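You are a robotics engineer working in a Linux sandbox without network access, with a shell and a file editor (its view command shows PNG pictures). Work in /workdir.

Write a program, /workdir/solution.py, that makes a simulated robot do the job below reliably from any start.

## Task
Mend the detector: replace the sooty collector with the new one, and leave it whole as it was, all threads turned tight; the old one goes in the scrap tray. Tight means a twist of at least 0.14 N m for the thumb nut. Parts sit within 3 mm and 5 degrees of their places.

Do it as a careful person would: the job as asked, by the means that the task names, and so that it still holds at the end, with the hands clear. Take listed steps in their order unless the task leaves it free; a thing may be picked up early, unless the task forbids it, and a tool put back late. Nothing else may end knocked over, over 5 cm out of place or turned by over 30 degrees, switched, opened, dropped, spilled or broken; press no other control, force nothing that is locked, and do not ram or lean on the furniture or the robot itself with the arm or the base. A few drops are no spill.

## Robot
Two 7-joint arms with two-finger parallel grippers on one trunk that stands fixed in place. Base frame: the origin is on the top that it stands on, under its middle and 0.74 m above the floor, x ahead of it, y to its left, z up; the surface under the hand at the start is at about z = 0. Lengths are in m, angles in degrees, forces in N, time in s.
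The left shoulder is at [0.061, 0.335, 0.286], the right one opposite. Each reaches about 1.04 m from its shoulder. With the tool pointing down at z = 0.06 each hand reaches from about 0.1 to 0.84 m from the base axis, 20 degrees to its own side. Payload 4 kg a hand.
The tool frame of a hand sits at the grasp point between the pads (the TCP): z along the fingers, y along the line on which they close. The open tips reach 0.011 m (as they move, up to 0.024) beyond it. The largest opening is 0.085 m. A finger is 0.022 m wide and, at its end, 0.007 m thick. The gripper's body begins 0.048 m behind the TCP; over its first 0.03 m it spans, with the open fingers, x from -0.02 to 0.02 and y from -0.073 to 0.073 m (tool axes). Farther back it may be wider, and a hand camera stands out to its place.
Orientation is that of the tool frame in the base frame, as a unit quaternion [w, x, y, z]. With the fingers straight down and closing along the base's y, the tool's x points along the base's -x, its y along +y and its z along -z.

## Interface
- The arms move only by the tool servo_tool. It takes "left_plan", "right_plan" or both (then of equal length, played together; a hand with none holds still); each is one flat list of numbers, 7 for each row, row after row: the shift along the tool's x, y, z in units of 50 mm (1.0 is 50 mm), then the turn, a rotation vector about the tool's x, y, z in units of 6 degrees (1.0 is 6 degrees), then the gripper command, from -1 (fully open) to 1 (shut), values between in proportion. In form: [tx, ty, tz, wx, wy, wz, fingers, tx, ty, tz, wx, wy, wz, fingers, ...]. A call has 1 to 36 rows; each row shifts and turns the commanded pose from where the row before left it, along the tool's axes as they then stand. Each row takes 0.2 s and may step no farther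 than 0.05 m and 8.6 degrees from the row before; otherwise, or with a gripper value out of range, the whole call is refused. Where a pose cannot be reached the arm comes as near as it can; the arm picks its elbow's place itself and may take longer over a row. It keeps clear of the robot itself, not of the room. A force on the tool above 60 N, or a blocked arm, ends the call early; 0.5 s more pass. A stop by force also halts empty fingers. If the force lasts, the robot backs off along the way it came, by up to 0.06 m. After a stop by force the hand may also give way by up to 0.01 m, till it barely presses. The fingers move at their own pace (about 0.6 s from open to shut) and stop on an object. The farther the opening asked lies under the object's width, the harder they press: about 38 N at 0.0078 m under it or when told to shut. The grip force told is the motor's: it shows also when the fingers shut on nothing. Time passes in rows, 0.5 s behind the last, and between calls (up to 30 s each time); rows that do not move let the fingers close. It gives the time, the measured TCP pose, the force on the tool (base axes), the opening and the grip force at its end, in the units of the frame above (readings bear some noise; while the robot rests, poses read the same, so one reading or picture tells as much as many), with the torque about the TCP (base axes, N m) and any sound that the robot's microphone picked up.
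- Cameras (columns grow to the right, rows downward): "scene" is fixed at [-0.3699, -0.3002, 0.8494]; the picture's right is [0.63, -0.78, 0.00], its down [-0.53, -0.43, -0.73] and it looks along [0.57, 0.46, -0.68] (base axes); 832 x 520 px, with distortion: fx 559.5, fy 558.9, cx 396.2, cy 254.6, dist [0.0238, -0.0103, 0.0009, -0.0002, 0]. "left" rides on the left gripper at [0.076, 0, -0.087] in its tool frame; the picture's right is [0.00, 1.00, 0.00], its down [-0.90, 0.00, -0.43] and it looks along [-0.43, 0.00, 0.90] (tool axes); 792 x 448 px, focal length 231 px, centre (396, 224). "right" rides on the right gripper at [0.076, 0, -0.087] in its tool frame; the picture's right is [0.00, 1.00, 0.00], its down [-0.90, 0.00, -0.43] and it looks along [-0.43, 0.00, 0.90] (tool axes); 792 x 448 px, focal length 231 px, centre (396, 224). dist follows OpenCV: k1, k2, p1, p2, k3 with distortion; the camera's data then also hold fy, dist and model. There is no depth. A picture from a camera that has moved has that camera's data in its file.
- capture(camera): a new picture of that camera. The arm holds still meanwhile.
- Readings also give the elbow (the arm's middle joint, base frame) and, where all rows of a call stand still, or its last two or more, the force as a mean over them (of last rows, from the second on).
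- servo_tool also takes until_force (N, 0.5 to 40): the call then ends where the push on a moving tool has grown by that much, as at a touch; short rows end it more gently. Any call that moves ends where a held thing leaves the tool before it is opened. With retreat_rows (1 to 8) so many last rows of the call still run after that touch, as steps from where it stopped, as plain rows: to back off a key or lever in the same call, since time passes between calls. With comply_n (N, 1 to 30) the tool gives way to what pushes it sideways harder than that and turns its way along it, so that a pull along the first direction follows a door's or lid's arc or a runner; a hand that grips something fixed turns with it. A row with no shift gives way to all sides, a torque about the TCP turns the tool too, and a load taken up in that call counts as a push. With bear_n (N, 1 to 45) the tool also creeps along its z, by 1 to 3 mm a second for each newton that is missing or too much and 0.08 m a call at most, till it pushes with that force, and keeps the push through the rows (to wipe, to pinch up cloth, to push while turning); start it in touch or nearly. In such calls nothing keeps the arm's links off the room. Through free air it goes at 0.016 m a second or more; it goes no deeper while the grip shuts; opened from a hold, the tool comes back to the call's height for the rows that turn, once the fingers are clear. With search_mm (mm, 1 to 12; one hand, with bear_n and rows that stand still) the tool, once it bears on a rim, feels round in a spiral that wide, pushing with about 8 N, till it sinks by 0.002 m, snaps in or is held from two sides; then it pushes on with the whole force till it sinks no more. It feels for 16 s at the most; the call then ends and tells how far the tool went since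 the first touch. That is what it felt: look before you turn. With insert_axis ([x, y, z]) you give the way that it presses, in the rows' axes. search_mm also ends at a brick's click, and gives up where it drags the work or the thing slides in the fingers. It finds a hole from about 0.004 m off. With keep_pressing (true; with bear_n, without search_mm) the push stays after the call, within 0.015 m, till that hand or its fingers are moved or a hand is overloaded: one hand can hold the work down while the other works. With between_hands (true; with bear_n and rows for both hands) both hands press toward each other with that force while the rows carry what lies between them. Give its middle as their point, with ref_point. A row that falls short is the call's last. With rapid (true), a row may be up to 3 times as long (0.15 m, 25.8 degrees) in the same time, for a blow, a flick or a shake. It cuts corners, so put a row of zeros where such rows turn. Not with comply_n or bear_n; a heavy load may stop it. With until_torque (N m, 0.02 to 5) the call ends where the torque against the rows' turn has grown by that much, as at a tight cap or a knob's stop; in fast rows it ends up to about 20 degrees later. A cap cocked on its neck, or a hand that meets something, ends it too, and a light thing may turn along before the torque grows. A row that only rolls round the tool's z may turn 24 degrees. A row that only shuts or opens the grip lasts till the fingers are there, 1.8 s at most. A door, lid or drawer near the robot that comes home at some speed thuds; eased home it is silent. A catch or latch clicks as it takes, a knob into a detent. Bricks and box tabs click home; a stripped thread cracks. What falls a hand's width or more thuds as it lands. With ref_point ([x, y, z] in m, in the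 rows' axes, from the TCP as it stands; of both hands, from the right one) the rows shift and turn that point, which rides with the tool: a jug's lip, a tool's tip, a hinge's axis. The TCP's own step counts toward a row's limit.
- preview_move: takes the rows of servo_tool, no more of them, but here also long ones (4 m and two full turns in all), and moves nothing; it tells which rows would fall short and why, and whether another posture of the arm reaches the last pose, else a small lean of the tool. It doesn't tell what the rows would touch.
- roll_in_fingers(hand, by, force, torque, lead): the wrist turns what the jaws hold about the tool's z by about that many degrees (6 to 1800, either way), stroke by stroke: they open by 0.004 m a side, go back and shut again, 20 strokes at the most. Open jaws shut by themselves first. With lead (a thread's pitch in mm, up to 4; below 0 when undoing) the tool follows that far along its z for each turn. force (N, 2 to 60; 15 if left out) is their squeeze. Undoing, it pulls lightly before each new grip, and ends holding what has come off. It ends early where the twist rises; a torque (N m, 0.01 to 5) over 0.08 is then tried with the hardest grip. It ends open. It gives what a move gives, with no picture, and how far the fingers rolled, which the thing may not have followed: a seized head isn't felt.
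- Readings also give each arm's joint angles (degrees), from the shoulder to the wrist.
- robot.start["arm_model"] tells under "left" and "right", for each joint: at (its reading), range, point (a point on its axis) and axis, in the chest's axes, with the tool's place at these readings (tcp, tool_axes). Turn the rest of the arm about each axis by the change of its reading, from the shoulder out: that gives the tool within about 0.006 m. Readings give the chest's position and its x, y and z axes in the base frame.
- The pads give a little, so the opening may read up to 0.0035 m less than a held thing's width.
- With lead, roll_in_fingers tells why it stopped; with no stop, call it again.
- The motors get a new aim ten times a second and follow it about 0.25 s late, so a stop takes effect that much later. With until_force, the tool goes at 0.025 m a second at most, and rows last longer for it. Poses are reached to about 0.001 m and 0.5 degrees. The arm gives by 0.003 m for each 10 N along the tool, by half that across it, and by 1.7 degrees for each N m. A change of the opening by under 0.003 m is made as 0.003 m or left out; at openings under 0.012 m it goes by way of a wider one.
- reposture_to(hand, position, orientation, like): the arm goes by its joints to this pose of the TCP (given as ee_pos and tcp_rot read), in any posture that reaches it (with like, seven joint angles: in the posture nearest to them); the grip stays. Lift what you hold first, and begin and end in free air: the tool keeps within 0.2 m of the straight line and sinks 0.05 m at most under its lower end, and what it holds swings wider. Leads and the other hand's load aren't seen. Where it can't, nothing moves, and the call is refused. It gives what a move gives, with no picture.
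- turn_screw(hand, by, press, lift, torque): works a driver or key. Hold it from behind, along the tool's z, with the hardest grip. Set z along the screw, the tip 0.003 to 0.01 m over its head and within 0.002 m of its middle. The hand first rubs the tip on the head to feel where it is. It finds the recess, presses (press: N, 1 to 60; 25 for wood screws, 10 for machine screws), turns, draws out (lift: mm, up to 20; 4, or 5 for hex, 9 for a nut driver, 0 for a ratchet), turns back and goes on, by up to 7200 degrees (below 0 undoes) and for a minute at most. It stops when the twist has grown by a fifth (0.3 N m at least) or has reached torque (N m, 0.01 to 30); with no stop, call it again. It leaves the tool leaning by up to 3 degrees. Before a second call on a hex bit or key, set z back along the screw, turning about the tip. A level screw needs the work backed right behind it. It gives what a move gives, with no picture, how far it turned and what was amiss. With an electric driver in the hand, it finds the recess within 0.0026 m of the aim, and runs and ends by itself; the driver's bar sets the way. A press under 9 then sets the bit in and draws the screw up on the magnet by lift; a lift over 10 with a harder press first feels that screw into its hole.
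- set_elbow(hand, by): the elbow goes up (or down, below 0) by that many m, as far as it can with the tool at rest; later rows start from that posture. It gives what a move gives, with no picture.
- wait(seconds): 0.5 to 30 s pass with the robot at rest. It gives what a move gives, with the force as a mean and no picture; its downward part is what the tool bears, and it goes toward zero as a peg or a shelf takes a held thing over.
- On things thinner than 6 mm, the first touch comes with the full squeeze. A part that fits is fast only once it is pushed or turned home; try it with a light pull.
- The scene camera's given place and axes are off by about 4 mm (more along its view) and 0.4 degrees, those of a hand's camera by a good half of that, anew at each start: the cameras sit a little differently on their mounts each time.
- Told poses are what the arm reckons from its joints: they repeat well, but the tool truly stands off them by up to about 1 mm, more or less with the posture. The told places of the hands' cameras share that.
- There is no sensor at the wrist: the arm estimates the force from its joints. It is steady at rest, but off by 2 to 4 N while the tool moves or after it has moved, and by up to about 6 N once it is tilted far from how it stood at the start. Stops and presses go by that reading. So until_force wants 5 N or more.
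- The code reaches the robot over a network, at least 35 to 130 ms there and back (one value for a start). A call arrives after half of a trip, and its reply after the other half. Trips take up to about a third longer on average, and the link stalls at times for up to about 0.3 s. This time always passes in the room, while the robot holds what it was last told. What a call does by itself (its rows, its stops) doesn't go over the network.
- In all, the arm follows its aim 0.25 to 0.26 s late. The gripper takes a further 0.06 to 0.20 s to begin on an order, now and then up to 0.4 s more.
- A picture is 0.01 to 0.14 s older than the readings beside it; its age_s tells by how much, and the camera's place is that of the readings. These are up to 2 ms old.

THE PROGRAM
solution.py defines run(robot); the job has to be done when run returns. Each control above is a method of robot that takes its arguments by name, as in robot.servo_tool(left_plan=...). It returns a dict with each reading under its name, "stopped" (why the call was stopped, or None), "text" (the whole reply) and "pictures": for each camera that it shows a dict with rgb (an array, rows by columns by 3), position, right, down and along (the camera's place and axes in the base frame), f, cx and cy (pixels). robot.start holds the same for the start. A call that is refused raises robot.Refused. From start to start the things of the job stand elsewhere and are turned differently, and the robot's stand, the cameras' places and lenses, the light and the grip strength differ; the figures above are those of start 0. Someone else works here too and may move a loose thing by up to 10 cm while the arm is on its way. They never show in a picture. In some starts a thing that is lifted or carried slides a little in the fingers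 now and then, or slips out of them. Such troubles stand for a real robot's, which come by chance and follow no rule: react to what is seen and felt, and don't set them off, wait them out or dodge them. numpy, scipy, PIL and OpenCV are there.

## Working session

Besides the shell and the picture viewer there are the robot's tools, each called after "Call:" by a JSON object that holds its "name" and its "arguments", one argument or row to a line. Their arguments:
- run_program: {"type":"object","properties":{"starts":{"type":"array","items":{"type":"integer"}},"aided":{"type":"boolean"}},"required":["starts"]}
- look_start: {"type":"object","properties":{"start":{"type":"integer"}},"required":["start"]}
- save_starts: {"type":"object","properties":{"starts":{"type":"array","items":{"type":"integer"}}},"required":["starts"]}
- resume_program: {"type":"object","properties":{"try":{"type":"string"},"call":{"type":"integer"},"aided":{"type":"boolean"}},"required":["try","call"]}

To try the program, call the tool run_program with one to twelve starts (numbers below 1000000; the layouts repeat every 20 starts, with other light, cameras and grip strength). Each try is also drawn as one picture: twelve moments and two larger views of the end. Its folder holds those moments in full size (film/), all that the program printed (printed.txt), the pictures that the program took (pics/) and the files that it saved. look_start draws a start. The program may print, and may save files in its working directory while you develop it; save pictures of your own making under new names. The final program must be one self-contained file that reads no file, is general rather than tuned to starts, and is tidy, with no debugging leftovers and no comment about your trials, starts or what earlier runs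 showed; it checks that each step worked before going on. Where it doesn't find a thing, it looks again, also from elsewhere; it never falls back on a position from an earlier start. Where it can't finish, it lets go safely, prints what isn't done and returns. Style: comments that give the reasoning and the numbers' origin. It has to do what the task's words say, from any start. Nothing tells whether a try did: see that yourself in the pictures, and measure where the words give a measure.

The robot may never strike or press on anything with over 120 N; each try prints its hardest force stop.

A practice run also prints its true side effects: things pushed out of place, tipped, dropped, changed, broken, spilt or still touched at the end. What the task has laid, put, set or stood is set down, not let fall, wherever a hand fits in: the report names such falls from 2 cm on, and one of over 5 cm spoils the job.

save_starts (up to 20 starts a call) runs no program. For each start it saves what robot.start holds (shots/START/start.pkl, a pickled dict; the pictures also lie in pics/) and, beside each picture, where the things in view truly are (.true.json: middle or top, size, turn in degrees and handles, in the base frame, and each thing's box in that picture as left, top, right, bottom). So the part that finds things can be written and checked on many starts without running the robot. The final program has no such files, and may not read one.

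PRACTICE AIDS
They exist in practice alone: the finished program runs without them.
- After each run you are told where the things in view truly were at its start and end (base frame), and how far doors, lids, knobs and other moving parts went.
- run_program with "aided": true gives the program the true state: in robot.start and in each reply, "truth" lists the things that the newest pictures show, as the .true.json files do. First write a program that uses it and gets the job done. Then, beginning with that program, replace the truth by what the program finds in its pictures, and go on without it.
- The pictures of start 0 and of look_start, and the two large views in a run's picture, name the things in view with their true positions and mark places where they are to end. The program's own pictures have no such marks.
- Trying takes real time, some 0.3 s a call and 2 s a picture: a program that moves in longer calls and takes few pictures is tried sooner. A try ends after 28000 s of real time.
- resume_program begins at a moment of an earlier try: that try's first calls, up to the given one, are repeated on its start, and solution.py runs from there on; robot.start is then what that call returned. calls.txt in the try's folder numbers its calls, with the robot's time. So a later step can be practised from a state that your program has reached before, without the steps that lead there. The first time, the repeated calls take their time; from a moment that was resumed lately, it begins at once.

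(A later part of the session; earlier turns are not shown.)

```bash
cd /workdir && cat build.sh; cat dev/shim.py; cat dev/lg.sh; cat dev/vis.py; cat dev/data.py; cat dev/util.py; cat dev/e16.py; ls runs dev
```

```text
#!/bin/bash
cd /workdir; cat src/[a-g]_*.py "$@" > solution.py; python -m py_compile solution.py && wc -l solution.py


# ---- development shim ----
import time as _time, traceback as _tb, pickle as _pk
_LOG=open('log.txt','w'); _STATE={}
def _fmt(x):
    if isinstance(x,Option): return f'O({x.cost:.1f} {_fmt(x.pose)} t{x.tilt:.0f})'
    if isinstance(x,Part): return x.name
    if isinstance(x,Kind): return f'K{x.width}'
    if isinstance(x,np.ndarray):
        if x.size>8: return f'arr{x.shape}'
        return '['+' '.join(f'{v:.4f}' if i<3 and abs(v)<1 else f'{v:.1f}' for i,v in enumerate(x.ravel()))+']'
    if isinstance(x,float): return f'{x:.3f}'
    if isinstance(x,View): return 'V'
    if isinstance(x,(list,tuple)):
        return f'list{len(x)}' if len(x)>5 else '('+' '.join(_fmt(v) for v in x)+')'
    if callable(x): return 'f'
    return str(x)[:90]
def _log(*a): _LOG.write(f"{_STATE.get('n',0)} t={_STATE.get('t',0):.0f} "+'  '*_STATE.get('d',0)+' '.join(_fmt(x) for x in a)+'\n'); _LOG.flush()
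def _truth(name=None):
    out=[]
    for t in _STATE.get('truth',[]):
        if t['name'] in('leaflet',) or 'centre' not in t: continue
        if name is None or t['name'].split()[-1] in name and (not name.endswith('collector') or t['name']==name): out.append(f"{t['name'][:5]}{t['centre']}y{t.get('yaw')}t{t.get('tilt')}")
    return ' '.join(out)
def _wrap(owner,name,before=False,after=None,args=True):
    f=globals()[name] if owner is None else getattr(owner,name)
    def g(*a,**k):
        shown=(a if owner is None else a[1:]) if args else ()
        if before: _log('>',name,*shown)
        _STATE['d']=_STATE.get('d',0)+before; c=_time.process_time()
        try: o=f(*a,**k)
        except (Lost,Failure) as e:
            _STATE['d']-=before; _log('!',name,type(e).__name__,str(e)); raise
        _STATE['d']-=before; c=_time.process_time()-c
        if not before or o is not None or after: _log('<' if before else '=',name,*(() if before else shown),'->',o,*(after(*a) if after else ()),f'cpu{c:.0f}' if c>3 and not before else '')
        return o
    if owner is None: globals()[name]=g
    else: setattr(owner,name,g)
_T=lambda name:'\n          T '+_truth(name) if _STATE.get('truth') else ''
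class _S(str): pass
_fmt0=_fmt
def _fmt(x): return x if isinstance(x,_S) else _fmt0(x)
for _n in('search','carry','take','park','unscrew','tighten','fit_on','scrapped','withdraw','sweep'): _wrap(Job,_n,True)
_wrap(Job,'approach',args=False)
_wrap(Job,'leads',args=False)
_wrap(Job,'pitch_for_tray')
_wrap(Job,'find_tray',args=False,after=lambda s,*a:(s.bench.tray,))
_wrap(Job,'sight',args=False,after=lambda s,p,*a:(p,p.place,_S(_T(p.name))))
_wrap(Job,'reach_for',args=False,after=lambda s,p,*a:(p,p.place))
_wrap(Job,'grip',args=False,after=lambda s,p,*a:(s.hand.opening*1000,s.load.foot,s.load.pitch,s.load.tilt,s.load.exact))
_wrap(Job,'set_down',after=lambda s,*a:(s.hand.pose,))
_wrap(Job,'load_has_slid',after=lambda s:(s.load.place(s.hand.pose),_S(_T(s.load.part.name))))
for _n in('locate','fit','calibrate'): _wrap(None,_n,args=False)
_wrap(Hand,'feel',after=lambda s,*a:(s.pose[2]*1000,))
_wrap(Hand,'twist',after=lambda s,*a:(s.stopped or '',s.opening*1000,_STATE.get('moment')))
_steps=Job.steps
def _steps2(self):
    def mk(name,step):
        def g():
            _STATE['d']=0; _log('STEP',name); _LOG.write('          T '+_truth()+'\n'); step()
        return g
    return [(n,mk(n,s)) for n,s in _steps(self)]
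Job.steps=_steps2
_LOOKS=[]
_look=Hand.look
def _look2(self,*a,**k):
    v=_look(self,*a,**k); _LOOKS.append(dict(told=v.told,mount=v.mount,colour=v.table_colour,truth=_STATE.get('truth'),pose=self.pose.copy(),opening=self.opening,n=_STATE['n'])); return v
Hand.look=_look2
class _Robot:
    def __init__(s,r): s._r=r; s.start=r.start; s.Refused=r.Refused
    def __getattr__(s,k):
        f=getattr(s._r,k)
        def g(**kw):
            _STATE['n']=_STATE.get('n',0)+1
            try: o=f(**kw)
            except s.Refused as e: _log('   refused',k,str(e)); raise
            if 'time_s' in o: _STATE['t']=o['time_s']
            if o.get('truth'): _STATE['truth']=o['truth']
            for d in('left','right'):
                if d+'_plan' in kw and d+'_moment' in o: _STATE['moment']=o[d+'_moment']
            extra=[l[:200] for l in o['text'].split('\n') if l and not l.startswith(('left_','right_','chest','time')) and 'joints allow' not in l]
            if k=='preview_move':
                if 'fall short' in o['text']: _log('   preview',o['text'][:90].replace('\n',' '),o['text'][90:180].replace('\n',' '))
            elif k!='capture' and extra and not (len(extra)==1 and ('the force on the tool changed' in extra[0])): _LOG.write(f"{_STATE['n']}    reply {extra}\n")
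            return o
        return g
_run=run
def run(robot):
    try: _run(_Robot(robot))
    except Exception: _LOG.write(_tb.format_exc()); print(_tb.format_exc()[-700:])
    _LOG.write('END T '+_truth()+'\n'); _LOG.close(); _pk.dump(_LOOKS,open('looks.pkl','wb'))
#!/bin/bash
# lg.sh run from-pattern [n]
sed -n "/$2/,\$p" /workdir/runs/$1/log.txt | grep -v "= locate -> list\|> take\|twist -\|feel 0.1.. -> True 1[12]\|> sweep\|preview\|reply.*torque grew" | sed 's/stopped in row \([0-9]*\).*pose is n/STOP/' | cut -c1-${W:-165} | head -${3:-60}
import sys,importlib.util,glob; sys.path.insert(0,'/workdir/dev')
from data import *
def module(pat='[a-c]'):
    src=''.join(open(f).read() for f in sorted(glob.glob(f'/workdir/src/{pat}_*.py'))); fn=f'/tmp/sol_{os.getpid()}.py'; open(fn,'w').write(src)
    spec=importlib.util.spec_from_file_location('solv',fn); S=importlib.util.module_from_spec(spec); sys.modules['solv']=S; spec.loader.exec_module(S); return S
S=module()
KIND={'thumb nut':S.NUT,'detector chimney':S.CHIMNEY,'insulator ring':S.RING,'new collector':S.COLLECTOR,'sooty collector':S.SOOTY}
def view(s): return S.View(load(s['file']),s['pose'][:3],np.r_[s['mount'],0,0][:8],s['colour'])
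def draw(v,kind,place,size=200):
    pts,tan,bore=S.outline(kind,place,v.eye); uv=v.project(pts+place[:3]); c=(uv.max(0)+uv.min(0))/2; w=int(max(uv.max(0)-uv.min(0))*1.4)+4
    im=np.clip(v.rgb*130,0,255).astype(np.uint8)[:,:,::-1].copy(); k=size/w
    M=np.array([[k,0,size/2-k*c[0]],[0,k,size/2-k*c[1]]]); out=cv2.warpAffine(im,M,(size,size),flags=cv2.INTER_CUBIC)
    for p,b in zip(uv@M[:,:2].T+M[:,2],bore): cv2.circle(out,tuple(int(round(x)) for x in p),1,(0,255,0) if b else (0,0,255),-1)
    return out
def cases(pattern,maxd=0.3,zmax=0.04):
    for s in looks(pattern):
        v=None
        for t in s['truth'] or []:
            if t['name'] in KIND and 'centre' in t and t['centre'][2]<zmax:
                c=np.array(t['centre']); d=np.linalg.norm(c-s['told'])
                if d>maxd: continue
                v=v or view(s); u,w=v.project(c)
                if 60<u<730 and 30<w<235: yield s,v,t,d
import sys,pickle; sys.path.insert(0,'/workdir/dev')
from util import *
def sights(pattern='02*'):
    out=[]
    for f in sorted(glob.glob(f'/workdir/runs/{pattern}/sights.pkl')):
        run=os.path.basename(os.path.dirname(f)); js={}
        for j in glob.glob(os.path.dirname(f)+'/pics/*.json'):
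            if 'scene' in j or 'true' in j: continue
            js.setdefault(tuple(json.load(open(j))['position']),[]).append(j[:-5]+'.png')
        for s in pickle.load(open(f,'rb')):
            c=js.get(tuple(s['told']))
            if not c: continue
            s['file']=sorted(c)[0]; s['run']=run
            key={'sooty collector':'sooty collector','new collector':'new collector','chimney':'detector chimney','clamp plate':'clamp plate','insulator ring':'insulator ring'}.get(s['name'],'thumb nut')
            T=[t for t in (s['truth'] or []) if t['name']==key]
            h={'thumb nut':.014,'insulator ring':.014,'clamp plate':.01,'detector chimney':.066}.get(key,.044)
            T.sort(key=lambda t:np.linalg.norm(np.array(t['centre'])-(s['place'][:3]+[0,0,h/2])))
            s['T']=T[0] if T else None; s['key']=key; s['h']=h
            out.append(s)
    return out
def looks(pattern='021*'):
    out=[]
    for f in sorted(glob.glob(f'/workdir/runs/{pattern}/looks.pkl')):
        run=os.path.basename(os.path.dirname(f)); js={}
        for j in glob.glob(os.path.dirname(f)+'/pics/*.json'):
            if 'scene' in j or 'true' in j: continue
            js.setdefault(tuple(json.load(open(j))['position']),[]).append(j[:-5]+'.png')
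        for s in pickle.load(open(f,'rb')):
            c=js.get(tuple(s['told']))
            if not c: continue
            c=sorted(c,key=lambda f:abs(int(os.path.basename(f).split('_')[0])-s['n'])); s['file']=c[0]; s['run']=run; out.append(s)
    return out
import glob,json,os,re,cv2,numpy as np
def load(f):
    d=json.load(open(f[:-4]+'.json')); d['rgb']=cv2.imread(f)[:,:,::-1].copy(); d['file']=f; return d
def pics(run,hand=True):
    fs=sorted(glob.glob(f'/workdir/runs/{run}/pics/*.png'),key=lambda f:int(os.path.basename(f).split('_')[0]))
    return [load(f) for f in fs if 'scene' not in f and not os.path.basename(f).startswith('000')]
DET={s:(0.138,0.135) for s in range(20)}
DET.update({1:(0.038,0.135),15:(0.038,0.135),5:(0.138,0.085),13:(0.138,0.085),10:(0.138,0.185),16:(0.138,0.185),19:(0.062,-0.135)})
NEW=dict(enumerate([(.115,.047),(.115,.117),(.182,-.018),(.258,-.018),(.281,.146),(.056,-.145),(.091,-.031),(.017,.235),(.231,.239),(.145,.011),(.045,-.105),(.271,.095),(.066,.241),(.084,.199),(.174,.26),(.162,.089),(.158,-.009),(.261,.187),(.087,.068),(.148,.03)]))
LEAF={0:(0.392,0.1,-102),1:(0.309,0.256,-93),2:(0.337,0.163,-86),3:(0.377,0.252,-93),4:(0.441,0.111,-96),5:(0.456,0.03,-100),6:(0.304,0.086,-86),7:(0.372,0.019,-84),8:(0.442,0.056,-105),9:(0.45,0.164,-81),10:(0.42,0.073,-87),11:(0.455,0.137,-94),12:(0.464,0.118,-101),13:(0.446,0.186,-84),14:(0.343,0.192,-91),15:(0.346,0.171,-107),16:(0.359,0.214,-101),17:(0.456,0.194,-104),18:(0.426,0.1,-84),19:(-0.239,-0.089,93)}
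def grid(ims,cols,out='/tmp/a.png'):
    ims=list(ims)
    while len(ims)%cols: ims.append(ims[0]*0)
    cv2.imwrite(out,np.vstack([np.hstack(ims[i:i+cols]) for i in range(0,len(ims),cols)]))

def run(robot):
    h=Hand(robot,'left'); h.fingers=SHUT
    pose=np.r_[0.0621,-0.0849,0.1165,h.pose[3],0]
    _p=h.play
    def play(rows,**k):
        o=_p(rows,**k); r=robot.wait(seconds=0.5) if 0 else None
        print(len(rows),((h.pose-pose)*[1000,1000,1000,1,1]).round(1),'roll',np.degrees(np.arcsin(h.axes[2,1])).round(1),round(h.opening*1000,1),(h.stopped or '')[:14],J['j'],J['f'])
        return o
    h.play=play
    J={}
    _r=h.read
    def read(reply): J['j']=np.round(reply['left_joint angles']).astype(int).tolist(); J['f']=reply['left_ft_force']; _r(reply)
    h.read=read
    try:
        for i in range(13):
            h.twist(188,until_torque=0.3); h.wind_back(pose,0.0306)
    except Exception as e: print(repr(e))
dev:
base.py
data.py
e1.py
e10.py
e11.py
e12.py
e13.py
e14.py
e15.py
e16.py
e2.py
e3.py
e4.py
e5.py
e6.py
e7.py
e8.py
e9.py
lg.sh
mock.py
mock_old.py
mont.py
shim.py
shim_old.py
util.py
v1.py
v2.py
vis.py

runs:
002_start19
003_start0
004_start0
004_start1
005_start0
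006_start0
007_start0
008_start0
009_start0
010_start0
011_start0
012_start0
013_start0
014_start0
015_start0
016_start1
016_start10
016_start18
016_start19
016_start2
016_start3
016_start4
016_start5
016_start6
016_start7
016_start8
016_start9
017_start0
017_start1
017_start19
017_start5
018_start0
018_start1
018_start19
018_start5
019_start0
019_start1
019_start5
019_start6
020_start0
020_start1
020_start11
020_start12
020_start13
020_start14
020_start5
020_start6
021_start13
021_start15
021_start2
021_start3
021_start4
021_start7
021_start8
021_start9
022_start10
022_start13
022_start15
022_start19
022_start3
022_start8
023_start10
023_start15
023_start19
023_start2
024_start10
024_start15
024_start19
024_start2
025_start19
```

```bash
cd /workdir && cat runs/025_start19/printed.txt | cut -c1-170 | head -45; echo; grep -A28 "> tighten" runs/024_start2/log.txt | grep -v reply | cut -c1-170 | head -90
```

```text
9 [  -0.7    0.2    4.6 -188.5    0. ] roll -0.3 21.2  [46, 56, -78, 107, 59, 71, 26] [-3.1, 0.9, -3.4]
1 [  -0.6    0.2    4.6 -188.5    0. ] roll -0.3 30.4  [46, 56, -78, 107, 59, 71, 26] [0.4, -0.3, -0.1]
10 [ 0.6 -0.6  1.   0.3  0.5] roll -0.2 30.4  [128, 38, 57, 110, -39, 55, -69] [0.2, -0.5, 0.9]
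9 [-8.000e-01  0.000e+00  4.000e-01 -1.882e+02 -1.000e-01] roll 0.1 21.6  [47, 55, -76, 107, 58, 70, 27] [-5.1, 3.1, 0.0]
1 [-6.000e-01 -1.000e-01  5.000e-01 -1.885e+02  0.000e+00] roll -0.1 29.9  [47, 55, -76, 107, 58, 69, 28] [-0.1, -0.8, 1.0]
10 [ 1.2 -0.2  0.1  1.   0.7] roll -0.1 29.9  [127, 38, 56, 110, -38, 54, -71] [0.3, -0.2, -0.9]
9 [-1.500e+00 -2.000e-01 -1.000e-01 -1.874e+02 -0.000e+00] roll 0.1 22.1  [47, 56, -77, 107, 59, 70, 26] [-6.6, 5.8, -0.9]
1 [-1.40e+00 -5.00e-01  1.00e-01 -1.88e+02  2.00e-01] roll 0.0 30.4  [46, 56, -77, 107, 59, 70, 26] [0.1, 0.8, 0.0]
9 [ 2.8 -0.3 -0.5  0.9  0.7] roll -0.0 30.4  [127, 38, 56, 110, -39, 54, -70] [0.6, 0.7, -0.6]
9 [-3.100e+00 -4.000e-01  1.000e-01 -1.875e+02  1.000e-01] roll -0.2 21.6  [47, 56, -78, 107, 59, 70, 25] [-9.2, 1.0, -0.3]
1 [-3.100e+00 -5.000e-01  1.000e-01 -1.876e+02  1.000e-01] roll -0.2 29.9  [47, 56, -78, 107, 59, 70, 25] [0.4, 0.1, 0.3]
9 [ 5.9  0.9 -0.1  0.5  0.5] roll -0.4 29.9  [126, 38, 56, 110, -39, 54, -69] [0.3, 1.0, 0.4]
9 [  -4.    -0.8    0.4 -188.1    0.7] roll 0.2 21.2  [46, 56, -78, 107, 59, 70, 26] [-18.2, 1.4, -0.5]
1 [  -3.9   -1.1    0.6 -188.1    0.8] roll 0.1 31.3  [46, 56, -78, 107, 59, 70, 26] [0.3, 0.7, 0.1]
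10 [10.7  1.9 -0.7  0.9  1.6] roll -0.1 31.3  [127, 39, 57, 110, -38, 54, -70] [0.4, 0.2, 0.2]
9 [  -7.7   -1.1    0.  -188.3    0.6] roll -0.1 21.2  [47, 56, -78, 107, 59, 70, 26] [-28.4, -3.3, -0.4]
1 [  -7.8   -1.2    0.  -188.3    0.6] roll -0.1 30.8  [47, 56, -77, 107, 59, 70, 26] [-0.2, 0.6, 0.8]
10 [-25.4  21.    2.2  -2.4  -2.1] roll -4.3 30.8 stopped in row [128, 37, 56, 110, -39, 58, -68] [-2.8, 0.8, 1.0]
Failure('the wrist was stopped: stopped in row 10 (left hand): the arm was blocked (hand on something outside); the commanded pose is now the measured one')

338 t=596   > tighten [0.1383 0.0849 0.1165 42.4 0.0] 188.000
339 t=599     = twist 188.000 -> 188.264  21.600 (0.000 0.070 0.070) 
342 t=608     = twist 188.000 -> 188.481  21.300 (-0.070 0.140 0.080) 
345 t=616     = twist 188.000 -> 188.266  21.300 (0.280 0.260 0.060) 
348 t=625     = twist 188.000 -> 188.005  21.300 (0.090 0.110 -0.210) 
351 t=633     = twist 188.000 -> 187.287  20.000 (0.390 0.220 0.070) 
354 t=641     = twist 188.000 -> 188.268  21.600 (0.590 -0.280 -0.050) 
357 t=648     = twist 188.000 -> 188.485  21.300 (0.220 0.010 0.050) 
360 t=656     = twist 188.000 -> 188.412  21.600 (0.500 0.210 0.060) 
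363 t=666     = twist 188.000 -> 186.851 stopped in row 9 (right hand): the torque grew by the amount asked; the commanded pose is  21.900 (0.240 0.180 0.090) 
366 t=675     = twist 80 5 -> 80.010  21.600 (0.430 0.140 0.070) 
369 t=683     = twist 188.000 -> 188.265  21.600 (0.250 0.200 0.040) 
372 t=691     = twist 188.000 -> 188.630  21.900 (0.420 -0.180 -0.060) 
375 t=698     = twist 188.000 -> 188.371  21.600 (-0.060 -0.140 -0.010) 
378 t=705     = twist 188.000 -> 99.939 stopped in row 6 (right hand): the torque grew by the amount asked; the commanded pose is  21.300 (0.340 -0.060 0.020) 
381 t=712     = twist 80 5 -> 80.158  21.900 (0.350 0.230 0.070) 
384 t=717     = twist 188.000 -> 67.275 stopped in row 5 (right hand): the torque grew by the amount asked; the commanded pose is  21.600 (0.180 -0.050 0.070) 
387 t=722     = twist 80 5 -> 6.092 stopped in row 4 (right hand): the torque grew by the amount asked; the commanded pose is  21.300 (0.100 0.010 0.080) 
390 t=725     = twist 80 5 -> 6.599 stopped in row 4 (right hand): the torque grew by the amount asked; the commanded pose is  21.300 (0.150 0.010 -0.130) 
394 t=729   < tighten -> 2597.658 
394 t=729 STEP screwing on the second nut
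          T new c[0.139, 0.135, 0.07]y172.0t0 detec[0.138, 0.135, 0.083]y-90.0t0 clamp[0.138, 0.136, 0.085]y-89.0t1 thumb[0.065, 0.189, 0.007]y-75.0t0 thumb[0.138, 0.085,
394 t=729 > carry second thumb nut f
394 t=729   > take second thumb nut 0.000
--
416 t=756   > tighten [0.1381 0.1849 0.1165 32.6 0.0] 188.000
417 t=759     = twist 188.000 -> 188.508  21.300 (0.100 0.120 0.070) 
420 t=767     = twist 188.000 -> 188.033  21.600 (0.460 0.180 0.110) 
423 t=776     = twist 188.000 -> 188.283  21.600 (0.340 -0.130 0.100) 
426 t=786     = twist 188.000 -> 188.645  21.600 (0.560 -0.150 0.100) 
429 t=794     = twist 188.000 -> 187.921  21.300 (0.440 0.220 0.040) 
432 t=804     = twist 188.000 -> 188.145  21.300 (0.510 0.050 0.050) 
435 t=810     = twist 188.000 -> 68.269 stopped in row 5 (right hand): the torque grew by the amount asked; the commanded pose is  21.600 (0.500 -0.310 0.080) 
438 t=817     = twist 80 5 -> 80.172  21.900 (0.500 -0.410 0.020) 
441 t=824     = twist 188.000 -> 188.144  21.600 (0.500 0.120 0.040) 
444 t=832     = twist 188.000 -> 187.921  21.900 (0.130 0.190 0.190) 
447 t=841     = twist 188.000 -> 188.533  21.600 (0.240 -0.020 0.050) 
450 t=852     = twist 188.000 -> 174.093 stopped in row 9 (right hand): the torque grew by the amount asked; the commanded pose is  21.300 (0.330 0.200 0.000) 
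453 t=862     = twist 80 5 -> 77.081 stopped in row 17 (right hand): the torque grew by the amount asked; the commanded pose is 21.300 (0.300 0.050 0.130) 
456 t=868     = twist 80 5 -> 15.280 stopped in row 5 (right hand): the torque grew by the amount asked; the commanded pose is  21.300 (0.170 0.110 0.080) 
459 t=872     = twist 80 5 -> 21.408 stopped in row 7 (right hand): the torque grew by the amount asked; the commanded pose is  21.300 (-0.070 0.070 0.020) 
463 t=876   < tighten -> 2130.437 
463 t=876 STEP tightening the first nut again
          T new c[0.139, 0.135, 0.07]y172.0t0 detec[0.138, 0.135, 0.083]y-90.0t0 clamp[0.139, 0.136, 0.085]y-90.0t0 thumb[0.138, 0.185, 0.097]y87.0t0 thumb[0.138, 0.085, 
463 t=876 > sweep [0.1383 0.0849 0.0900 90.1 0.0]
464 t=876 < sweep -> ([0.1383 0.0849 0.1165 38.6 0.0] 188.000) 
467 t=880 = approach -> O(0.0 [0.1383 0.0849 0.1165 38.6 0.0] t0) 
471 t=884 = feel 0.116 -> False 115.700 
471 t=884 = reach_for -> (O(0.0 [0.1383 0.0849 0.1165 38.6 0.0] t0) False) first thumb nut [0.1383 0.0849 0.0900 90.1 0.0] 
471 t=884 > tighten [0.1383 0.0849 0.1165 38.6 0.0] 188.000
472 t=886   = twist 188.000 -> 30.161 stopped in row 3 (right hand): the torque grew by the amount asked; the commanded pose is  21.300 (0.080 -0.030 0.100) 
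475 t=890   = twist 80 5 -> 2.427 stopped in row 3 (right hand): the torque grew by the amount asked; the commanded pose is  21.600 (0.320 -0.130 0.110) 
478 t=893   = twist 80 5 -> 2.537 stopped in row 4 (right hand): the torque grew by the amount asked; the commanded pose is  21.600 (0.380 -0.260 -0.070) 
482 t=898 < tighten -> 40.161 
482 t=898 STEP checking the scrap tray
          T new c[0.139, 0.135, 0.07]y172.0t0 detec[0.138, 0.135, 0.083]y-90.0t0 clamp[0.139, 0.136, 0.085]y-90.0t0 thumb[0.138, 0.185, 0.097]y88.0t0 thumb[0.138, 0.085, 
482 t=898 > scrapped
484 t=902   = approach -> O(0.0 [0.1208 -0.1394 0.1600 30.0 0.0] t0) 
486 t=902   = find_tray -> None ([0.1170 -0.1650] 92.000) 
486 t=902   = locate -> ((0.641 [0.1208 -0.1394 0.0040 0.0 0.0])) 
486 t=902   = fit -> ([0.1210 -0.1393 0.0040 -119.8 0.0] 0.768) 
486 t=902   = sight -> True sooty collector [0.1210 -0.1393 0.0040 -119.8 0.0] 
          T sooty[0.121, -0.139, 0.026]y-31.0t0 
486 t=902 < scrapped -> True 
486 t=902 > withdraw
488 t=909   = feel 0.250 -> False 250.900 
END T new c[0.139, 0.135, 0.07]y172.0t0 detec[0.138, 0.135, 0.083]y-90.0t0 clamp[0.139, 0.136, 0.085]y-90.0t0 thumb[0.138, 0.185, 0.097]y88.0t0 thumb[0.138, 0.085, 0.096]
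```

```bash
cd /workdir && grep -h -A1 "load_has_slid" runs/024_start{2,15}/log.txt | cut -c1-150 | grep -v "^--" | head -80; head -c 1500 runs/024_start2/calls.txt
```

```text
231 t=443     = load_has_slid -> False [0.1379 0.1349 0.0924 0.4 0.4] 
          T new c[0.138, 0.135, 0.114]y170.0t0 
236 t=448     = load_has_slid -> False [0.1376 0.1350 0.0479 -0.1 0.1] 
          T new c[0.137, 0.135, 0.07]y170.0t0 
254 t=478     = load_has_slid -> False [0.1379 0.1353 0.1120 -60.0 -0.1] 
          T insul[0.138, 0.135, 0.049]y-91.0t0 insul[0.138, 0.135, 0.119]y-88.0t0 
259 t=485     = load_has_slid -> True [0.1380 0.1357 0.0583 -60.0 0.1] 
          T insul[0.138, 0.135, 0.049]y-91.0t0 insul[0.138, 0.136, 0.066]y-88.0t0 
263 t=490     = load_has_slid -> False [0.1383 0.1348 0.1113 -59.5 -0.2] 
          T insul[0.138, 0.135, 0.049]y-91.0t0 insul[0.138, 0.135, 0.119]y-88.0t0 
268 t=497     = load_has_slid -> False [0.1386 0.1351 0.0583 -59.6 0.1] 
          T insul[0.138, 0.135, 0.049]y-91.0t0 insul[0.139, 0.135, 0.066]y-88.0t0 
286 t=524     = load_has_slid -> False [0.1377 0.1352 0.1310 90.5 0.0] 
          T detec[0.138, 0.135, 0.164]y-90.0t0 
291 t=533     = load_has_slid -> False [0.1380 0.1346 0.0500 90.4 -0.0] 
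          T detec[0.138, 0.134, 0.083]y-90.0t0 
309 t=560     = load_has_slid -> False [0.1389 0.1338 0.1343 -89.8 0.2] 
          T clamp[0.139, 0.135, 0.14]y-90.0t0 
314 t=567     = load_has_slid -> False [0.1382 0.1345 0.0797 -89.8 0.1] 
          T clamp[0.138, 0.136, 0.085]y-90.0t0 
333 t=591     = load_has_slid -> False [0.1387 0.0840 0.1189 72.1 -0.1] 
          T thumb[0.065, 0.189, 0.007]y-75.0t0 thumb[0.139, 0.084, 0.125]y97.0t2 
338 t=596     = load_has_slid -> False [0.1379 0.0851 0.0962 72.6 0.2] 
          T thumb[0.065, 0.189, 0.007]y-75.0t0 thumb[0.138, 0.085, 0.103]y97.0t0 
411 t=751     = load_has_slid -> False [0.1378 0.1839 0.1185 32.4 0.0] 
          T thumb[0.137, 0.184, 0.126]y-12.0t0 thumb[0.138, 0.085, 0.096]y-127.0t0 
416 t=756     = load_has_slid -> False [0.1387 0.1854 0.0957 32.9 0.0] 
          T thumb[0.138, 0.185, 0.103]y-12.0t0 thumb[0.138, 0.085, 0.096]y-127.0t0 
329 t=565     = load_has_slid -> False [0.0379 0.1354 0.0924 0.2 -0.1] 
          T new c[0.039, 0.135, 0.114]y104.0t0 
334 t=570     = load_has_slid -> False [0.0374 0.1359 0.0489 0.3 0.0] 
          T new c[0.039, 0.135, 0.07]y104.0t0 
352 t=600     = load_has_slid -> False [0.0390 0.1365 0.1123 -60.0 -0.4] 
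          T insul[0.038, 0.135, 0.049]y-91.0t0 insul[0.039, 0.136, 0.119]y-90.0t1 
358 t=609     = load_has_slid -> True [0.0367 0.1364 0.0590 -59.5 0.2] 
          T insul[0.038, 0.135, 0.049]y-92.0t2 insul[0.037, 0.136, 0.066]y-89.0t2 
362 t=614     = load_has_slid -> False [0.0382 0.1354 0.1119 -60.1 -0.0] 
          T insul[0.038, 0.135, 0.049]y-92.0t0 insul[0.038, 0.135, 0.119]y-90.0t2 
368 t=622     = load_has_slid -> True [0.0383 0.1357 0.0585 -59.5 0.6] 
          T insul[0.038, 0.135, 0.049]y-92.0t1 insul[0.038, 0.135, 0.066]y-89.0t2 
372 t=627     = load_has_slid -> False [0.0382 0.1349 0.1118 -60.1 0.0] 
          T insul[0.038, 0.134, 0.049]y-90.0t0 insul[0.038, 0.135, 0.119]y-89.0t2 
378 t=636     = load_has_slid -> True [0.0376 0.1366 0.0590 -59.9 0.2] 
          T insul[0.038, 0.135, 0.049]y-91.0t2 insul[0.037, 0.136, 0.066]y-89.0t2 
401 t=673     = load_has_slid -> False [0.0380 0.1344 0.1117 -59.5 -0.1] 
          T insul[0.038, 0.135, 0.049]y-91.0t0 insul[0.038, 0.134, 0.119]y-88.0t0 
406 t=681     = load_has_slid -> True [0.0377 0.1354 0.0585 -60.0 -0.1] 
          T insul[0.038, 0.135, 0.049]y-90.0t0 insul[0.038, 0.135, 0.066]y-89.0t0 
410 t=686     = load_has_slid -> False [0.0378 0.1355 0.1113 -59.5 -0.0] 
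          T insul[0.038, 0.135, 0.049]y-90.0t0 insul[0.038, 0.135, 0.119]y-88.0t1 
415 t=693     = load_has_slid -> True [0.0377 0.1349 0.0585 -59.5 0.1] 
          T insul[0.038, 0.135, 0.049]y-90.0t0 insul[0.038, 0.135, 0.066]y-88.0t0 
419 t=698     = load_has_slid -> False [0.0378 0.1353 0.1122 -60.0 0.1] 
          T insul[0.038, 0.135, 0.049]y-91.0t0 insul[0.038, 0.135, 0.12]y-89.0t0 
424 t=706     = load_has_slid -> True [0.0380 0.1353 0.0584 -60.2 -0.1] 
          T insul[0.038, 0.135, 0.049]y-91.0t0 insul[0.038, 0.135, 0.066]y-89.0t0 
447 t=743     = load_has_slid -> False [0.0370 0.1351 0.1122 -59.9 0.1] 
          T insul[0.038, 0.135, 0.049]y-91.0t0 insul[0.037, 0.135, 0.12]y-89.0t0 
452 t=750     = load_has_slid -> False [0.0382 0.1353 0.0580 -59.9 0.1] 
          T insul[0.038, 0.135, 0.049]y-91.0t0 insul[0.038, 0.135, 0.066]y-89.0t0 
470 t=779     = load_has_slid -> False [0.0384 0.1351 0.1315 -89.4 0.3] 
          T detec[0.039, 0.135, 0.164]y-89.0t0 
475 t=788     = load_has_slid -> False [0.0376 0.1351 0.0507 -89.8 -0.5] 
          T detec[0.037, 0.135, 0.083]y-90.0t1 
493 t=814     = load_has_slid -> False [0.0365 0.1340 0.1326 -89.9 0.1] 
          T clamp[0.037, 0.135, 0.138]y90.0t1 
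498 t=822     = load_has_slid -> False [0.0381 0.1351 0.0793 -89.9 -0.2] 
          T clamp[0.038, 0.136, 0.085]y90.0t0 
517 t=845     = load_has_slid -> False [0.0377 0.0853 0.1183 -59.3 0.0] 
          T thumb[0.179, 0.252, 0.007]y-4.0t0 thumb[0.038, 0.085, 0.125]y2.0t1 
522 t=850     = load_has_slid -> False [0.0378 0.0859 0.0960 -59.9 -0.0] 
          T thumb[0.179, 0.252, 0.007]y-4.0t0 thumb[0.038, 0.085, 0.103]y2.0t0 
625 t=1028     = load_has_slid -> False [0.0371 0.1849 0.1185 92.6 -0.3] 
          T thumb[0.037, 0.185, 0.125]y59.0t2 thumb[0.038, 0.085, 0.096]y142.0t0 
630 t=1033     = load_has_slid -> False [0.0378 0.1852 0.0957 92.8 0.1] 
          T thumb[0.038, 0.185, 0.103]y54.0t0 thumb[0.038, 0.085, 0.096]y142.0t0 
1 6.1 s reposture_to
2 6.2 s preview_move
3 8.3 s servo_tool
4 9.4 s wait
5 9.4 s capture
6 11.2 s preview_move
7 14.7 s servo_tool
8 15.8 s wait
9 15.8 s capture
10 16.3 s preview_move
11 19.8 s servo_tool
12 20.9 s wait
13 20.9 s capture
14 21.4 s preview_move
15 24.8 s servo_tool
16 25.8 s wait
17 25.9 s capture
18 26.4 s preview_move
19 30.2 s servo_tool
20 31.2 s wait
21 31.3 s capture
22 45.4 s preview_move
23 48.7 s servo_tool
24 49.8 s wait
25 49.8 s capture
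26 50.4 s preview_move
27 55.1 s servo_tool
28 56.2 s wait
29 56.2 s capture
30 57.9 s preview_move
31 59.1 s servo_tool
32 59.5 s preview_move
33 63.5 s servo_tool
34 64.5 s wait
35 64.6 s capture
36 65.8 s servo_tool
37 67.9 s servo_tool
38 71.2 s servo_tool
39 72.4 s servo_tool
40 73.4 s servo_tool
41 76.6 s servo_tool
42 79.9 s servo_tool
43 81.0 s servo_tool
44 81.9 s servo_tool
45 85.0 s servo_tool
46 88.3 s servo_tool
47 89.4 s servo_tool
48 90.4 s servo_tool
49 93.5 s servo_tool
50 96.7 s servo_tool
51 97.8 s servo_tool
52 98.7 s servo_tool
53 101.7 s servo_tool
54 105.1 s servo_tool
55 106.2 s servo_tool
56 107.6 s servo_tool
57 110.9 s servo_tool
58 114.2 s servo_tool
59 115.3 s servo_tool
60 116.3 s servo_tool
61 119.2 s servo_tool
62 122.5 s servo_tool
63 123.6 s servo_tool
64 124.6 s servo_tool
65 127.8 s servo_tool
66 131.1 s servo_tool
67 132.2 s servo_tool
68 133.6 s servo_tool
69 136.6 s servo_tool
70 140.0 s servo_tool
71 141.1 s servo_tool
72 142.2 s servo_tool
73 145.3 s servo_tool
74 148.6 s s
```

```bash
cd /workdir && ls runs/024_start2; for r in 009 010 011 012 013 014 015; do echo == $r; wc -l runs/${r}_start0/printed.txt; done; grep -l -i "roll_in_fingers" dev/*.py; grep -i -h "twist\|torque" runs/0{0,1}*_start0/printed.txt | cut -c1-220 | head -30
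```

```text
calls.txt
film
film.png
log.txt
looks.pkl
pics
printed.txt
solution.py
== 009
40 runs/009_start0/printed.txt
== 010
54 runs/010_start0/printed.txt
== 011
36 runs/011_start0/printed.txt
== 012
150 runs/012_start0/printed.txt
== 013
91 runs/013_start0/printed.txt
== 014
25 runs/014_start0/printed.txt
== 015
30 runs/015_start0/printed.txt
dev/e10.py
dev/e12.py
dev/e13.py
dev/e3.py
dev/e4.py
dev/e5.py
roll t 986.2 p [0.1372, 0.1846, 0.1142] q [-0.004, 0.975, 0.222, 0.006] F [2.1, 1.2, 0.9] M [0.02, 0.14, -0.07] w 0.032 gf 0.1 stop the twist at the wrist rose to the torque asked for ['fingers rolled: 450.0', 'strokes: 
stopped: the twist at the wrist rose to the torque asked for
stroke 18 t 1112.3 p [0.1382, 0.0849, 0.1155] q [-0.001, -0.115, 0.993, 0.0] F [0.5, 2.0, 0.3] M [-0.03, -0.03, -0.15] w 0.0212 gf 37.5 stop stopped in row 3 (right hand): the torque grew by the amount asked; the command
turn 5x36 {'until_torque': 0.1} meas -62.9 nut -150.0 [0.09, 0.104] Mz -0.01 Fz 0.7 0.022 ['stopped in row 2 (right hand): the torque grew by the amount asked; th']
turn 5x36 {'until_torque': 0.15} meas 155.5 nut 142.0 [0.09, 0.104] Mz -0.18 Fz 1.6 0.0212 ['stopped in row 6 (right hand): the torque grew by the amount asked; th']
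turn 5x36 {'until_torque': 0.2} meas -126.6 nut -142.0 [0.09, 0.104] Mz -0.03 Fz 0.3 0.0212 ['stopped in row 5 (right hand): the torque grew by the amount asked; th']
turn 5x36 {'until_torque': 0.3} meas 55.0 nut 158.0 [0.09, 0.104] Mz -0.11 Fz 1.6 0.0212 []
turn 5x36 {'until_torque': 0.45} meas 55.0 nut 158.0 [0.09, 0.104] Mz -0.09 Fz 1.5 0.0212 []
turn 5x36 {'until_torque': 0.1} t 12.3 meas 15.7 [0.1386 0.1853 0.117 ] nut -44.0 [0.09, 0.104] M [0.34, 0.37, 0.14] F [2.2, -1.2, 0.2] 0.022 [73.0, 40.4, -13.8, 86.2, 11.0, 54.7, 105.8] ['stopped in row 4 (right hand): 
turn 5x36 {'until_torque': 0.15} t 19.4 meas -28.2 [0.1385 0.1847 0.1169] nut -88.0 [0.09, 0.104] M [-0.23, 0.21, 0.11] F [2.1, 1.9, 0.5] 0.022 [79.5, 39.4, -2.8, 86.8, 2.2, 53.8, 68.7] ['stopped in row 13 (right hand): 
turn 5x36 {'until_torque': 0.2} t 29.9 meas -111.6 [0.138  0.1849 0.1168] nut -157.0 [0.09, 0.104] M [0.06, -0.32, 0.05] F [-2.7, 0.2, 1.2] 0.0212 [92.7, 39.9, 19.2, 87.6, -15.2, 54.9, -0.5] ['stopped in row 29 (right ha
turn 5x36 {'until_torque': 0.25} t 40.4 meas -104.0 [0.138  0.1849 0.1168] nut -149.0 [0.09, 0.104] M [0.01, 0.24, -0.01] F [1.0, 1.9, 0.9] 0.0212 [90.9, 39.6, 16.0, 87.5, -12.5, 54.4, 4.8] ['stopped in row 28 (right han
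turn 5x36 {'until_torque': 0.3} t 54.4 meas -132.9 [0.1377 0.1849 0.1167] nut -177.0 [0.09, 0.104] M [-0.07, -0.06, -0.08] F [0.3, 0.1, 1.0] 0.0212 [95.5, 40.4, 23.6, 87.7, -18.1, 55.5, -19.6] ['stopped in row 34 (right 
turn 5x36 {'until_torque': 0.45} t 67.9 meas -138.5 [0.1377 0.1849 0.1167] nut 178.0 [0.09, 0.104] M [-0.25, 0.35, -0.02] F [2.8, 1.2, -0.4] 0.0212 [95.7, 40.5, 24.0, 87.6, -18.6, 55.7, -24.9] ['stopped in row 35 (right 
roll 0.1 t 95.4 meas 66.9 [0.1383 0.0855 0.1162] nut -24.0 [0.09, 0.104] M [0.17, 0.09, -0.05] F [0.6, -0.5, 1.1] 0.0328 [50.9, 36.5, -42.4, 106.3, 32.1, 49.5, 137.7] ['fingers rolled: 18.0', 'strokes: 2', 'stopped: the 
roll 0.15 t 108.1 meas 41.9 [0.1385 0.0854 0.1163] nut -50.0 [0.09, 0.104] M [0.13, 0.17, -0.04] F [2.0, 0.0, -0.4] 0.0328 [54.6, 34.6, -36.3, 106.3, 27.4, 47.8, 117.1] ['fingers rolled: 17.0', 'strokes: 2', 'stopped: th
roll 0.2 t 120.7 meas 16.6 [0.1387 0.0852 0.1163] nut -76.0 [0.09, 0.104] M [-0.08, 0.26, -0.08] F [2.3, 1.3, -0.4] 0.0328 [58.6, 32.9, -30.1, 106.5, 22.6, 46.4, 96.0] ['fingers rolled: 17.0', 'strokes: 2', 'stopped: the
roll 0.3 t 160.4 meas -136.3 [0.1378 0.0847 0.1143] nut -147.0 [0.09, 0.104] M [0.01, 0.33, -0.12] F [1.9, 1.1, 0.5] 0.0332 [82.0, 29.1, 3.5, 107.8, -2.0, 42.8, -33.7] ['fingers rolled: 322.0', 'strokes: 5', 'stopped: th
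```

```bash
cd /workdir && cat runs/014_start0/printed.txt | cut -c1-260; echo; cat runs/015_start0/printed.txt | cut -c1-260; cat dev/e14.py | head -50
```

```text
go [0.25 0.   0.3 ] err [ 0.1 -0.1 -0.6] 0.2 F [1.8, 0.4, 0.8] t 1.4 
go [0.138 0.185 0.16 ] err [-0.4  0.  -0.3] 0.2 F [0.8, 0.5, 1.4] t 3.5 
go [0.138 0.185 0.116] err [0.1 0.3 0. ] 0.3 F [-1.2, -1.0, 1.6] t 4.8 
gripped meas -0.2 nut -90.0 [0.09, 0.104] Mz 0.01 Fz 1.4 0.022 []
turn 6.0x10 {} meas -59.7 nut -149.0 [0.09, 0.104] Mz 0.19 Fz 2.3 0.022 []
turn 5x36 {'until_torque': 0.1} meas -62.9 nut -150.0 [0.09, 0.104] Mz -0.01 Fz 0.7 0.022 ['stopped in row 2 (right hand): the torque grew by the amount asked; th']
turn 12.290000000000001x10 {} meas 174.6 nut 142.0 [0.09, 0.104] Mz 0.21 Fz 2.0 0.022 []
turn 5x36 {'until_torque': 0.15} meas 155.5 nut 142.0 [0.09, 0.104] Mz -0.18 Fz 1.6 0.0212 ['stopped in row 6 (right hand): the torque grew by the amount asked; th']
turn -9.55x10 {} meas -109.0 nut -129.0 [0.09, 0.104] Mz 0.04 Fz 2.4 0.0216 []
turn 5x36 {'until_torque': 0.2} meas -126.6 nut -142.0 [0.09, 0.104] Mz -0.03 Fz 0.3 0.0212 ['stopped in row 5 (right hand): the torque grew by the amount asked; th']
turn 18.66x10 {} meas 55.1 nut 158.0 [0.09, 0.104] Mz -0.02 Fz 1.8 0.0212 []
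turn 5x36 {'until_torque': 0.3} meas 55.0 nut 158.0 [0.09, 0.104] Mz -0.11 Fz 1.6 0.0212 []
turn 19.32x10 {} meas 55.0 nut 158.0 [0.09, 0.104] Mz -0.07 Fz 1.8 0.0212 []
turn 5x36 {'until_torque': 0.45} meas 55.0 nut 158.0 [0.09, 0.104] Mz -0.09 Fz 1.5 0.0212 []
go [0.138  0.1849 0.1548] err [-0.4 -0.3  0.1] 158.6 F [0.7, 0.7, -1.0] t 29.2 
go [0.138 0.085 0.16 ] err [-18.2 146.9  -2.3] 129.3 F [1.7, 0.5, 0.6] t 31.9 
go [0.138 0.085 0.116] err [-18.5 147.4  -2.7] 129.1 F [1.9, 1.0, 1.1] t 33.1 
undo meas 129.2 nut 158.0 [0.09, 0.104] Mz 0.1 Fz 1.3 0.0 ['fingers rolled: 0.0', 'strokes: 0', 'stopped: the jaws are shut, and hold nothing']
roll 0.1 meas 129.2 nut 158.0 [0.09, 0.104] Mz 0.11 Fz 1.3 0.0 ['fingers rolled: 0.0', 'strokes: 0', 'stopped: the jaws are shut, and hold nothing']
roll 0.15 meas 129.2 nut 158.0 [0.09, 0.104] Mz 0.09 Fz 1.4 0.0 ['fingers rolled: 0.0', 'strokes: 0', 'stopped: the jaws are shut, and hold nothing']
roll 0.2 meas 129.2 nut 158.0 [0.09, 0.104] Mz 0.11 Fz 1.2 0.0 ['fingers rolled: 0.0', 'strokes: 0', 'stopped: the jaws are shut, and hold nothing']
roll 0.3 meas 129.2 nut 158.0 [0.09, 0.104] Mz 0.1 Fz 1.2 0.0 ['fingers rolled: 0.0', 'strokes: 0', 'stopped: the jaws are shut, and hold nothing']
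roll 0.45 meas 129.2 nut 158.0 [0.09, 0.104] Mz 0.11 Fz 1.3 0.0 ['fingers rolled: 0.0', 'strokes: 0', 'stopped: the jaws are shut, and hold nothing']
roll 0.7 meas 129.2 nut 158.0 [0.09, 0.104] Mz 0.09 Fz 1.2 0.0 ['fingers rolled: 0.0', 'strokes: 0', 'stopped: the jaws are shut, and hold nothing']
go [0.1195 0.2321 0.1544] err [ 0.1  0.  -0.2] 0.0 F [1.4, 0.4, 2.2] t 49.7 

go [0.25 0.   0.3 ] err [-0.5 -0.3  0.1] 0.2 F [1.8, 0.0, 0.7] t 1.4 
go [0.138 0.185 0.16 ] err [1.1 0.4 1. ] 0.2 F [0.4, -0.1, 1.3] t 4.0 
go [0.138 0.185 0.116] err [0.6 0.1 0.5] 0.4 F [-0.8, 1.1, 1.5] t 5.3 
gripped t 7.3 meas -30.3 [0.1385 0.1848 0.1169] nut -90.0 [0.09, 0.104] M [0.01, -0.08, 0.11] F [-0.8, -2.3, 4.7] 0.022 [80.8, 39.4, -0.7, 86.5, 0.6, 54.2, 68.0] []
turn -5.0x12 {} t 10.4 meas 30.1 [0.1385 0.1854 0.117 ] nut -30.0 [0.09, 0.104] M [-0.02, 0.27, 0.01] F [2.3, -0.2, 3.4] 0.022 [71.2, 40.8, -17.0, 86.1, 13.6, 55.1, 118.0] []
turn 5x36 {'until_torque': 0.1} t 12.3 meas 15.7 [0.1386 0.1853 0.117 ] nut -44.0 [0.09, 0.104] M [0.34, 0.37, 0.14] F [2.2, -1.2, 0.2] 0.022 [73.0, 40.4, -13.8, 86.2, 11.0, 54.7, 105.8] ['stopped in row 4 (right hand): the torque grew by the amount asked; the
turn -1.1916666666666667x12 {} t 15.3 meas 30.0 [0.1385 0.1854 0.117 ] nut -30.0 [0.09, 0.104] M [-0.09, 0.13, 0.01] F [1.9, 0.6, 2.1] 0.022 [70.7, 41.0, -17.9, 86.1, 14.3, 55.1, 117.4] []
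turn 5x36 {'until_torque': 0.15} t 19.4 meas -28.2 [0.1385 0.1847 0.1169] nut -88.0 [0.09, 0.104] M [-0.23, 0.21, 0.11] F [2.1, 1.9, 0.5] 0.022 [79.5, 39.4, -2.8, 86.8, 2.2, 53.8, 68.7] ['stopped in row 13 (right hand): the torque grew by the amount asked; the
turn -4.8500000000000005x12 {} t 22.4 meas 30.0 [0.1385 0.1854 0.117 ] nut -30.0 [0.09, 0.104] M [-0.03, -0.31, 0.07] F [-2.5, 1.4, -0.6] 0.022 [70.4, 41.0, -18.2, 86.2, 14.5, 55.1, 117.3] []
turn 5x36 {'until_torque': 0.2} t 29.9 meas -111.6 [0.138  0.1849 0.1168] nut -157.0 [0.09, 0.104] M [0.06, -0.32, 0.05] F [-2.7, 0.2, 1.2] 0.0212 [92.7, 39.9, 19.2, 87.6, -15.2, 54.9, -0.5] ['stopped in row 29 (right hand): the torque grew by the amount asked
turn -11.799999999999999x12 {} t 32.9 meas 30.3 [0.1382 0.1852 0.1172] nut -15.0 [0.09, 0.104] M [0.0, -0.15, 0.02] F [-0.4, 0.4, 1.4] 0.0212 [70.1, 40.9, -18.9, 86.6, 15.2, 54.7, 116.9] []
turn 5x36 {'until_torque': 0.25} t 40.4 meas -104.0 [0.138  0.1849 0.1168] nut -149.0 [0.09, 0.104] M [0.01, 0.24, -0.01] F [1.0, 1.9, 0.9] 0.0212 [90.9, 39.6, 16.0, 87.5, -12.5, 54.4, 4.8] ['stopped in row 28 (right hand): the torque grew by the amount asked;
turn -11.166666666666666x12 {} t 43.4 meas 30.3 [0.1382 0.1852 0.1172] nut -15.0 [0.09, 0.104] M [-0.03, 0.1, 0.0] F [0.6, 1.2, 0.0] 0.0212 [69.8, 41.0, -19.4, 86.5, 15.7, 54.9, 116.5] []
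turn 5x36 {'until_torque': 0.3} t 54.4 meas -132.9 [0.1377 0.1849 0.1167] nut -177.0 [0.09, 0.104] M [-0.07, -0.06, -0.08] F [0.3, 0.1, 1.0] 0.0212 [95.5, 40.4, 23.6, 87.7, -18.1, 55.5, -19.6] ['stopped in row 34 (right hand): the torque grew by the amount ask
turn -13.575000000000001x12 {} t 57.4 meas 30.1 [0.1383 0.1852 0.1171] nut -16.0 [0.09, 0.104] M [0.07, 0.16, -0.02] F [1.2, 1.0, 0.6] 0.0212 [69.1, 41.1, -20.6, 86.6, 16.6, 54.9, 115.6] []
turn 5x36 {'until_torque': 0.45} t 67.9 meas -138.5 [0.1377 0.1849 0.1167] nut 178.0 [0.09, 0.104] M [-0.25, 0.35, -0.02] F [2.8, 1.2, -0.4] 0.0212 [95.7, 40.5, 24.0, 87.6, -18.6, 55.7, -24.9] ['stopped in row 35 (right hand): the torque grew by the amount ask
go [0.1377 0.1849 0.1567] err [0.3 0.1 0.3] 0.3 F [0.3, 2.2, 1.8] t 70.0 
go [0.138 0.085 0.16 ] err [0.6 0.3 0.3] 0.4 F [1.6, 2.1, 1.7] t 74.2 
go [0.138 0.085 0.116] err [ 0.4  0.2 -0.2] 0.3 F [1.0, -0.5, 0.7] t 75.4 
second t 75.4 meas -0.0 [0.1384 0.0852 0.1158] nut -90.0 [0.09, 0.104] M [0.07, 0.2, 0.15] F [1.0, -0.5, 0.7] 0.0404 [72.2, 29.7, -9.7, 107.1, 6.9, 43.5, 94.3] []
undo t 83.0 meas 90.3 [0.138  0.0857 0.1163] nut 0.0 [0.09, 0.104] M [-0.24, -0.03, 0.01] F [0.3, 2.2, 0.2] 0.0328 [47.6, 38.7, -48.0, 106.2, 36.4, 51.5, 157.2] ['fingers rolled: -90.0', 'strokes: 2']
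roll 0.1 t 95.4 meas 66.9 [0.1383 0.0855 0.1162] nut -24.0 [0.09, 0.104] M [0.17, 0.09, -0.05] F [0.6, -0.5, 1.1] 0.0328 [50.9, 36.5, -42.4, 106.3, 32.1, 49.5, 137.7] ['fingers rolled: 18.0', 'strokes: 2', 'stopped: the twist at the wrist rose to the torque as
roll 0.15 t 108.1 meas 41.9 [0.1385 0.0854 0.1163] nut -50.0 [0.09, 0.104] M [0.13, 0.17, -0.04] F [2.0, 0.0, -0.4] 0.0328 [54.6, 34.6, -36.3, 106.3, 27.4, 47.8, 117.1] ['fingers rolled: 17.0', 'strokes: 2', 'stopped: the twist at the wrist rose to the torque 
roll 0.2 t 120.7 meas 16.6 [0.1387 0.0852 0.1163] nut -76.0 [0.09, 0.104] M [-0.08, 0.26, -0.08] F [2.3, 1.3, -0.4] 0.0328 [58.6, 32.9, -30.1, 106.5, 22.6, 46.4, 96.0] ['fingers rolled: 17.0', 'strokes: 2', 'stopped: the twist at the wrist rose to the torque a
roll 0.3 t 160.4 meas -136.3 [0.1378 0.0847 0.1143] nut -147.0 [0.09, 0.104] M [0.01, 0.33, -0.12] F [1.9, 1.1, 0.5] 0.0332 [82.0, 29.1, 3.5, 107.8, -2.0, 42.8, -33.7] ['fingers rolled: 322.0', 'strokes: 5', 'stopped: the twist at the wrist rose to the torque 
roll 0.45 t 211.9 meas -136.1 [0.1381 0.0849 0.1146] nut -146.0 [0.09, 0.104] M [-0.2, 0.12, -0.1] F [1.3, 1.7, 1.0] 0.0324 [76.0, 29.4, -4.3, 107.4, 2.8, 43.0, -37.9] ['fingers rolled: 360.0', 'strokes: 7']
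roll 0.7 t 250.1 meas 149.9 [0.1376 0.0851 0.1142] nut -152.0 [0.09, 0.104] M [0.1, 0.16, 0.06] F [0.1, -0.1, 0.3] 0.0324 [88.2, 29.4, 13.0, 107.8, -9.8, 43.6, -99.9] ['fingers rolled: 235.0', 'strokes: 5', 'stopped: it turns too hard, or the strokes slip, at 
roll 2.0 t 281.2 meas 150.1 [0.138  0.0849 0.1144] nut -156.0 [0.09, 0.104] M [0.11, 0.13, 0.06] F [0.5, -0.3, -0.2] 0.0324 [86.1, 29.3, 10.4, 107.9, -8.4, 43.3, -100.8] ['fingers rolled: 360.0', 'strokes: 3']
go [0.138  0.0849 0.1544] err [ 0.1  0.  -0.1] 0.0 F [0.4, -1.3, 1.2] t 282.6 
end t 282.6 meas 150.1 [0.1381 0.0849 0.1543] nut -156.0 [0.09, 0.104] M [0.32, 0.06, -0.09] F [0.4, -1.3, 1.2] 0.0404 [86.8, 25.3, 11.2, 105.1, -7.1, 49.9, -101.9] []
def run(robot):
    st=robot.start
    side=min(('left','right'),key=lambda s:abs(st[s+'_ee_pos'][1]))
    A=Arm(robot,side)
    A.go([A.p[0],A.p[1],max(A.p[2],0.33)],down(0)); A.go([0.18,0,0.33],down(0)); A.cap(); robot.capture(camera='scene')
    o=robot.capture(camera=side)
    T={t['name']:t for t in o['truth']+st['truth']}
    c=np.array(T['detector chimney']['centre'][:2]); sg=np.sign(c[1])
    A.go([*c,0.25],down(0))
    for yaw in (0,-75*sg,-150*sg,75*sg):
        if yaw*sg>0:
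            A.go([*c,0.16],down(-40*sg))
        t=A.preview([*c,0.16],down(yaw))['text']; print(yaw,t)
        if 'every row' in t:
            A.go([*c,0.16],down(yaw)); A.cap()
```

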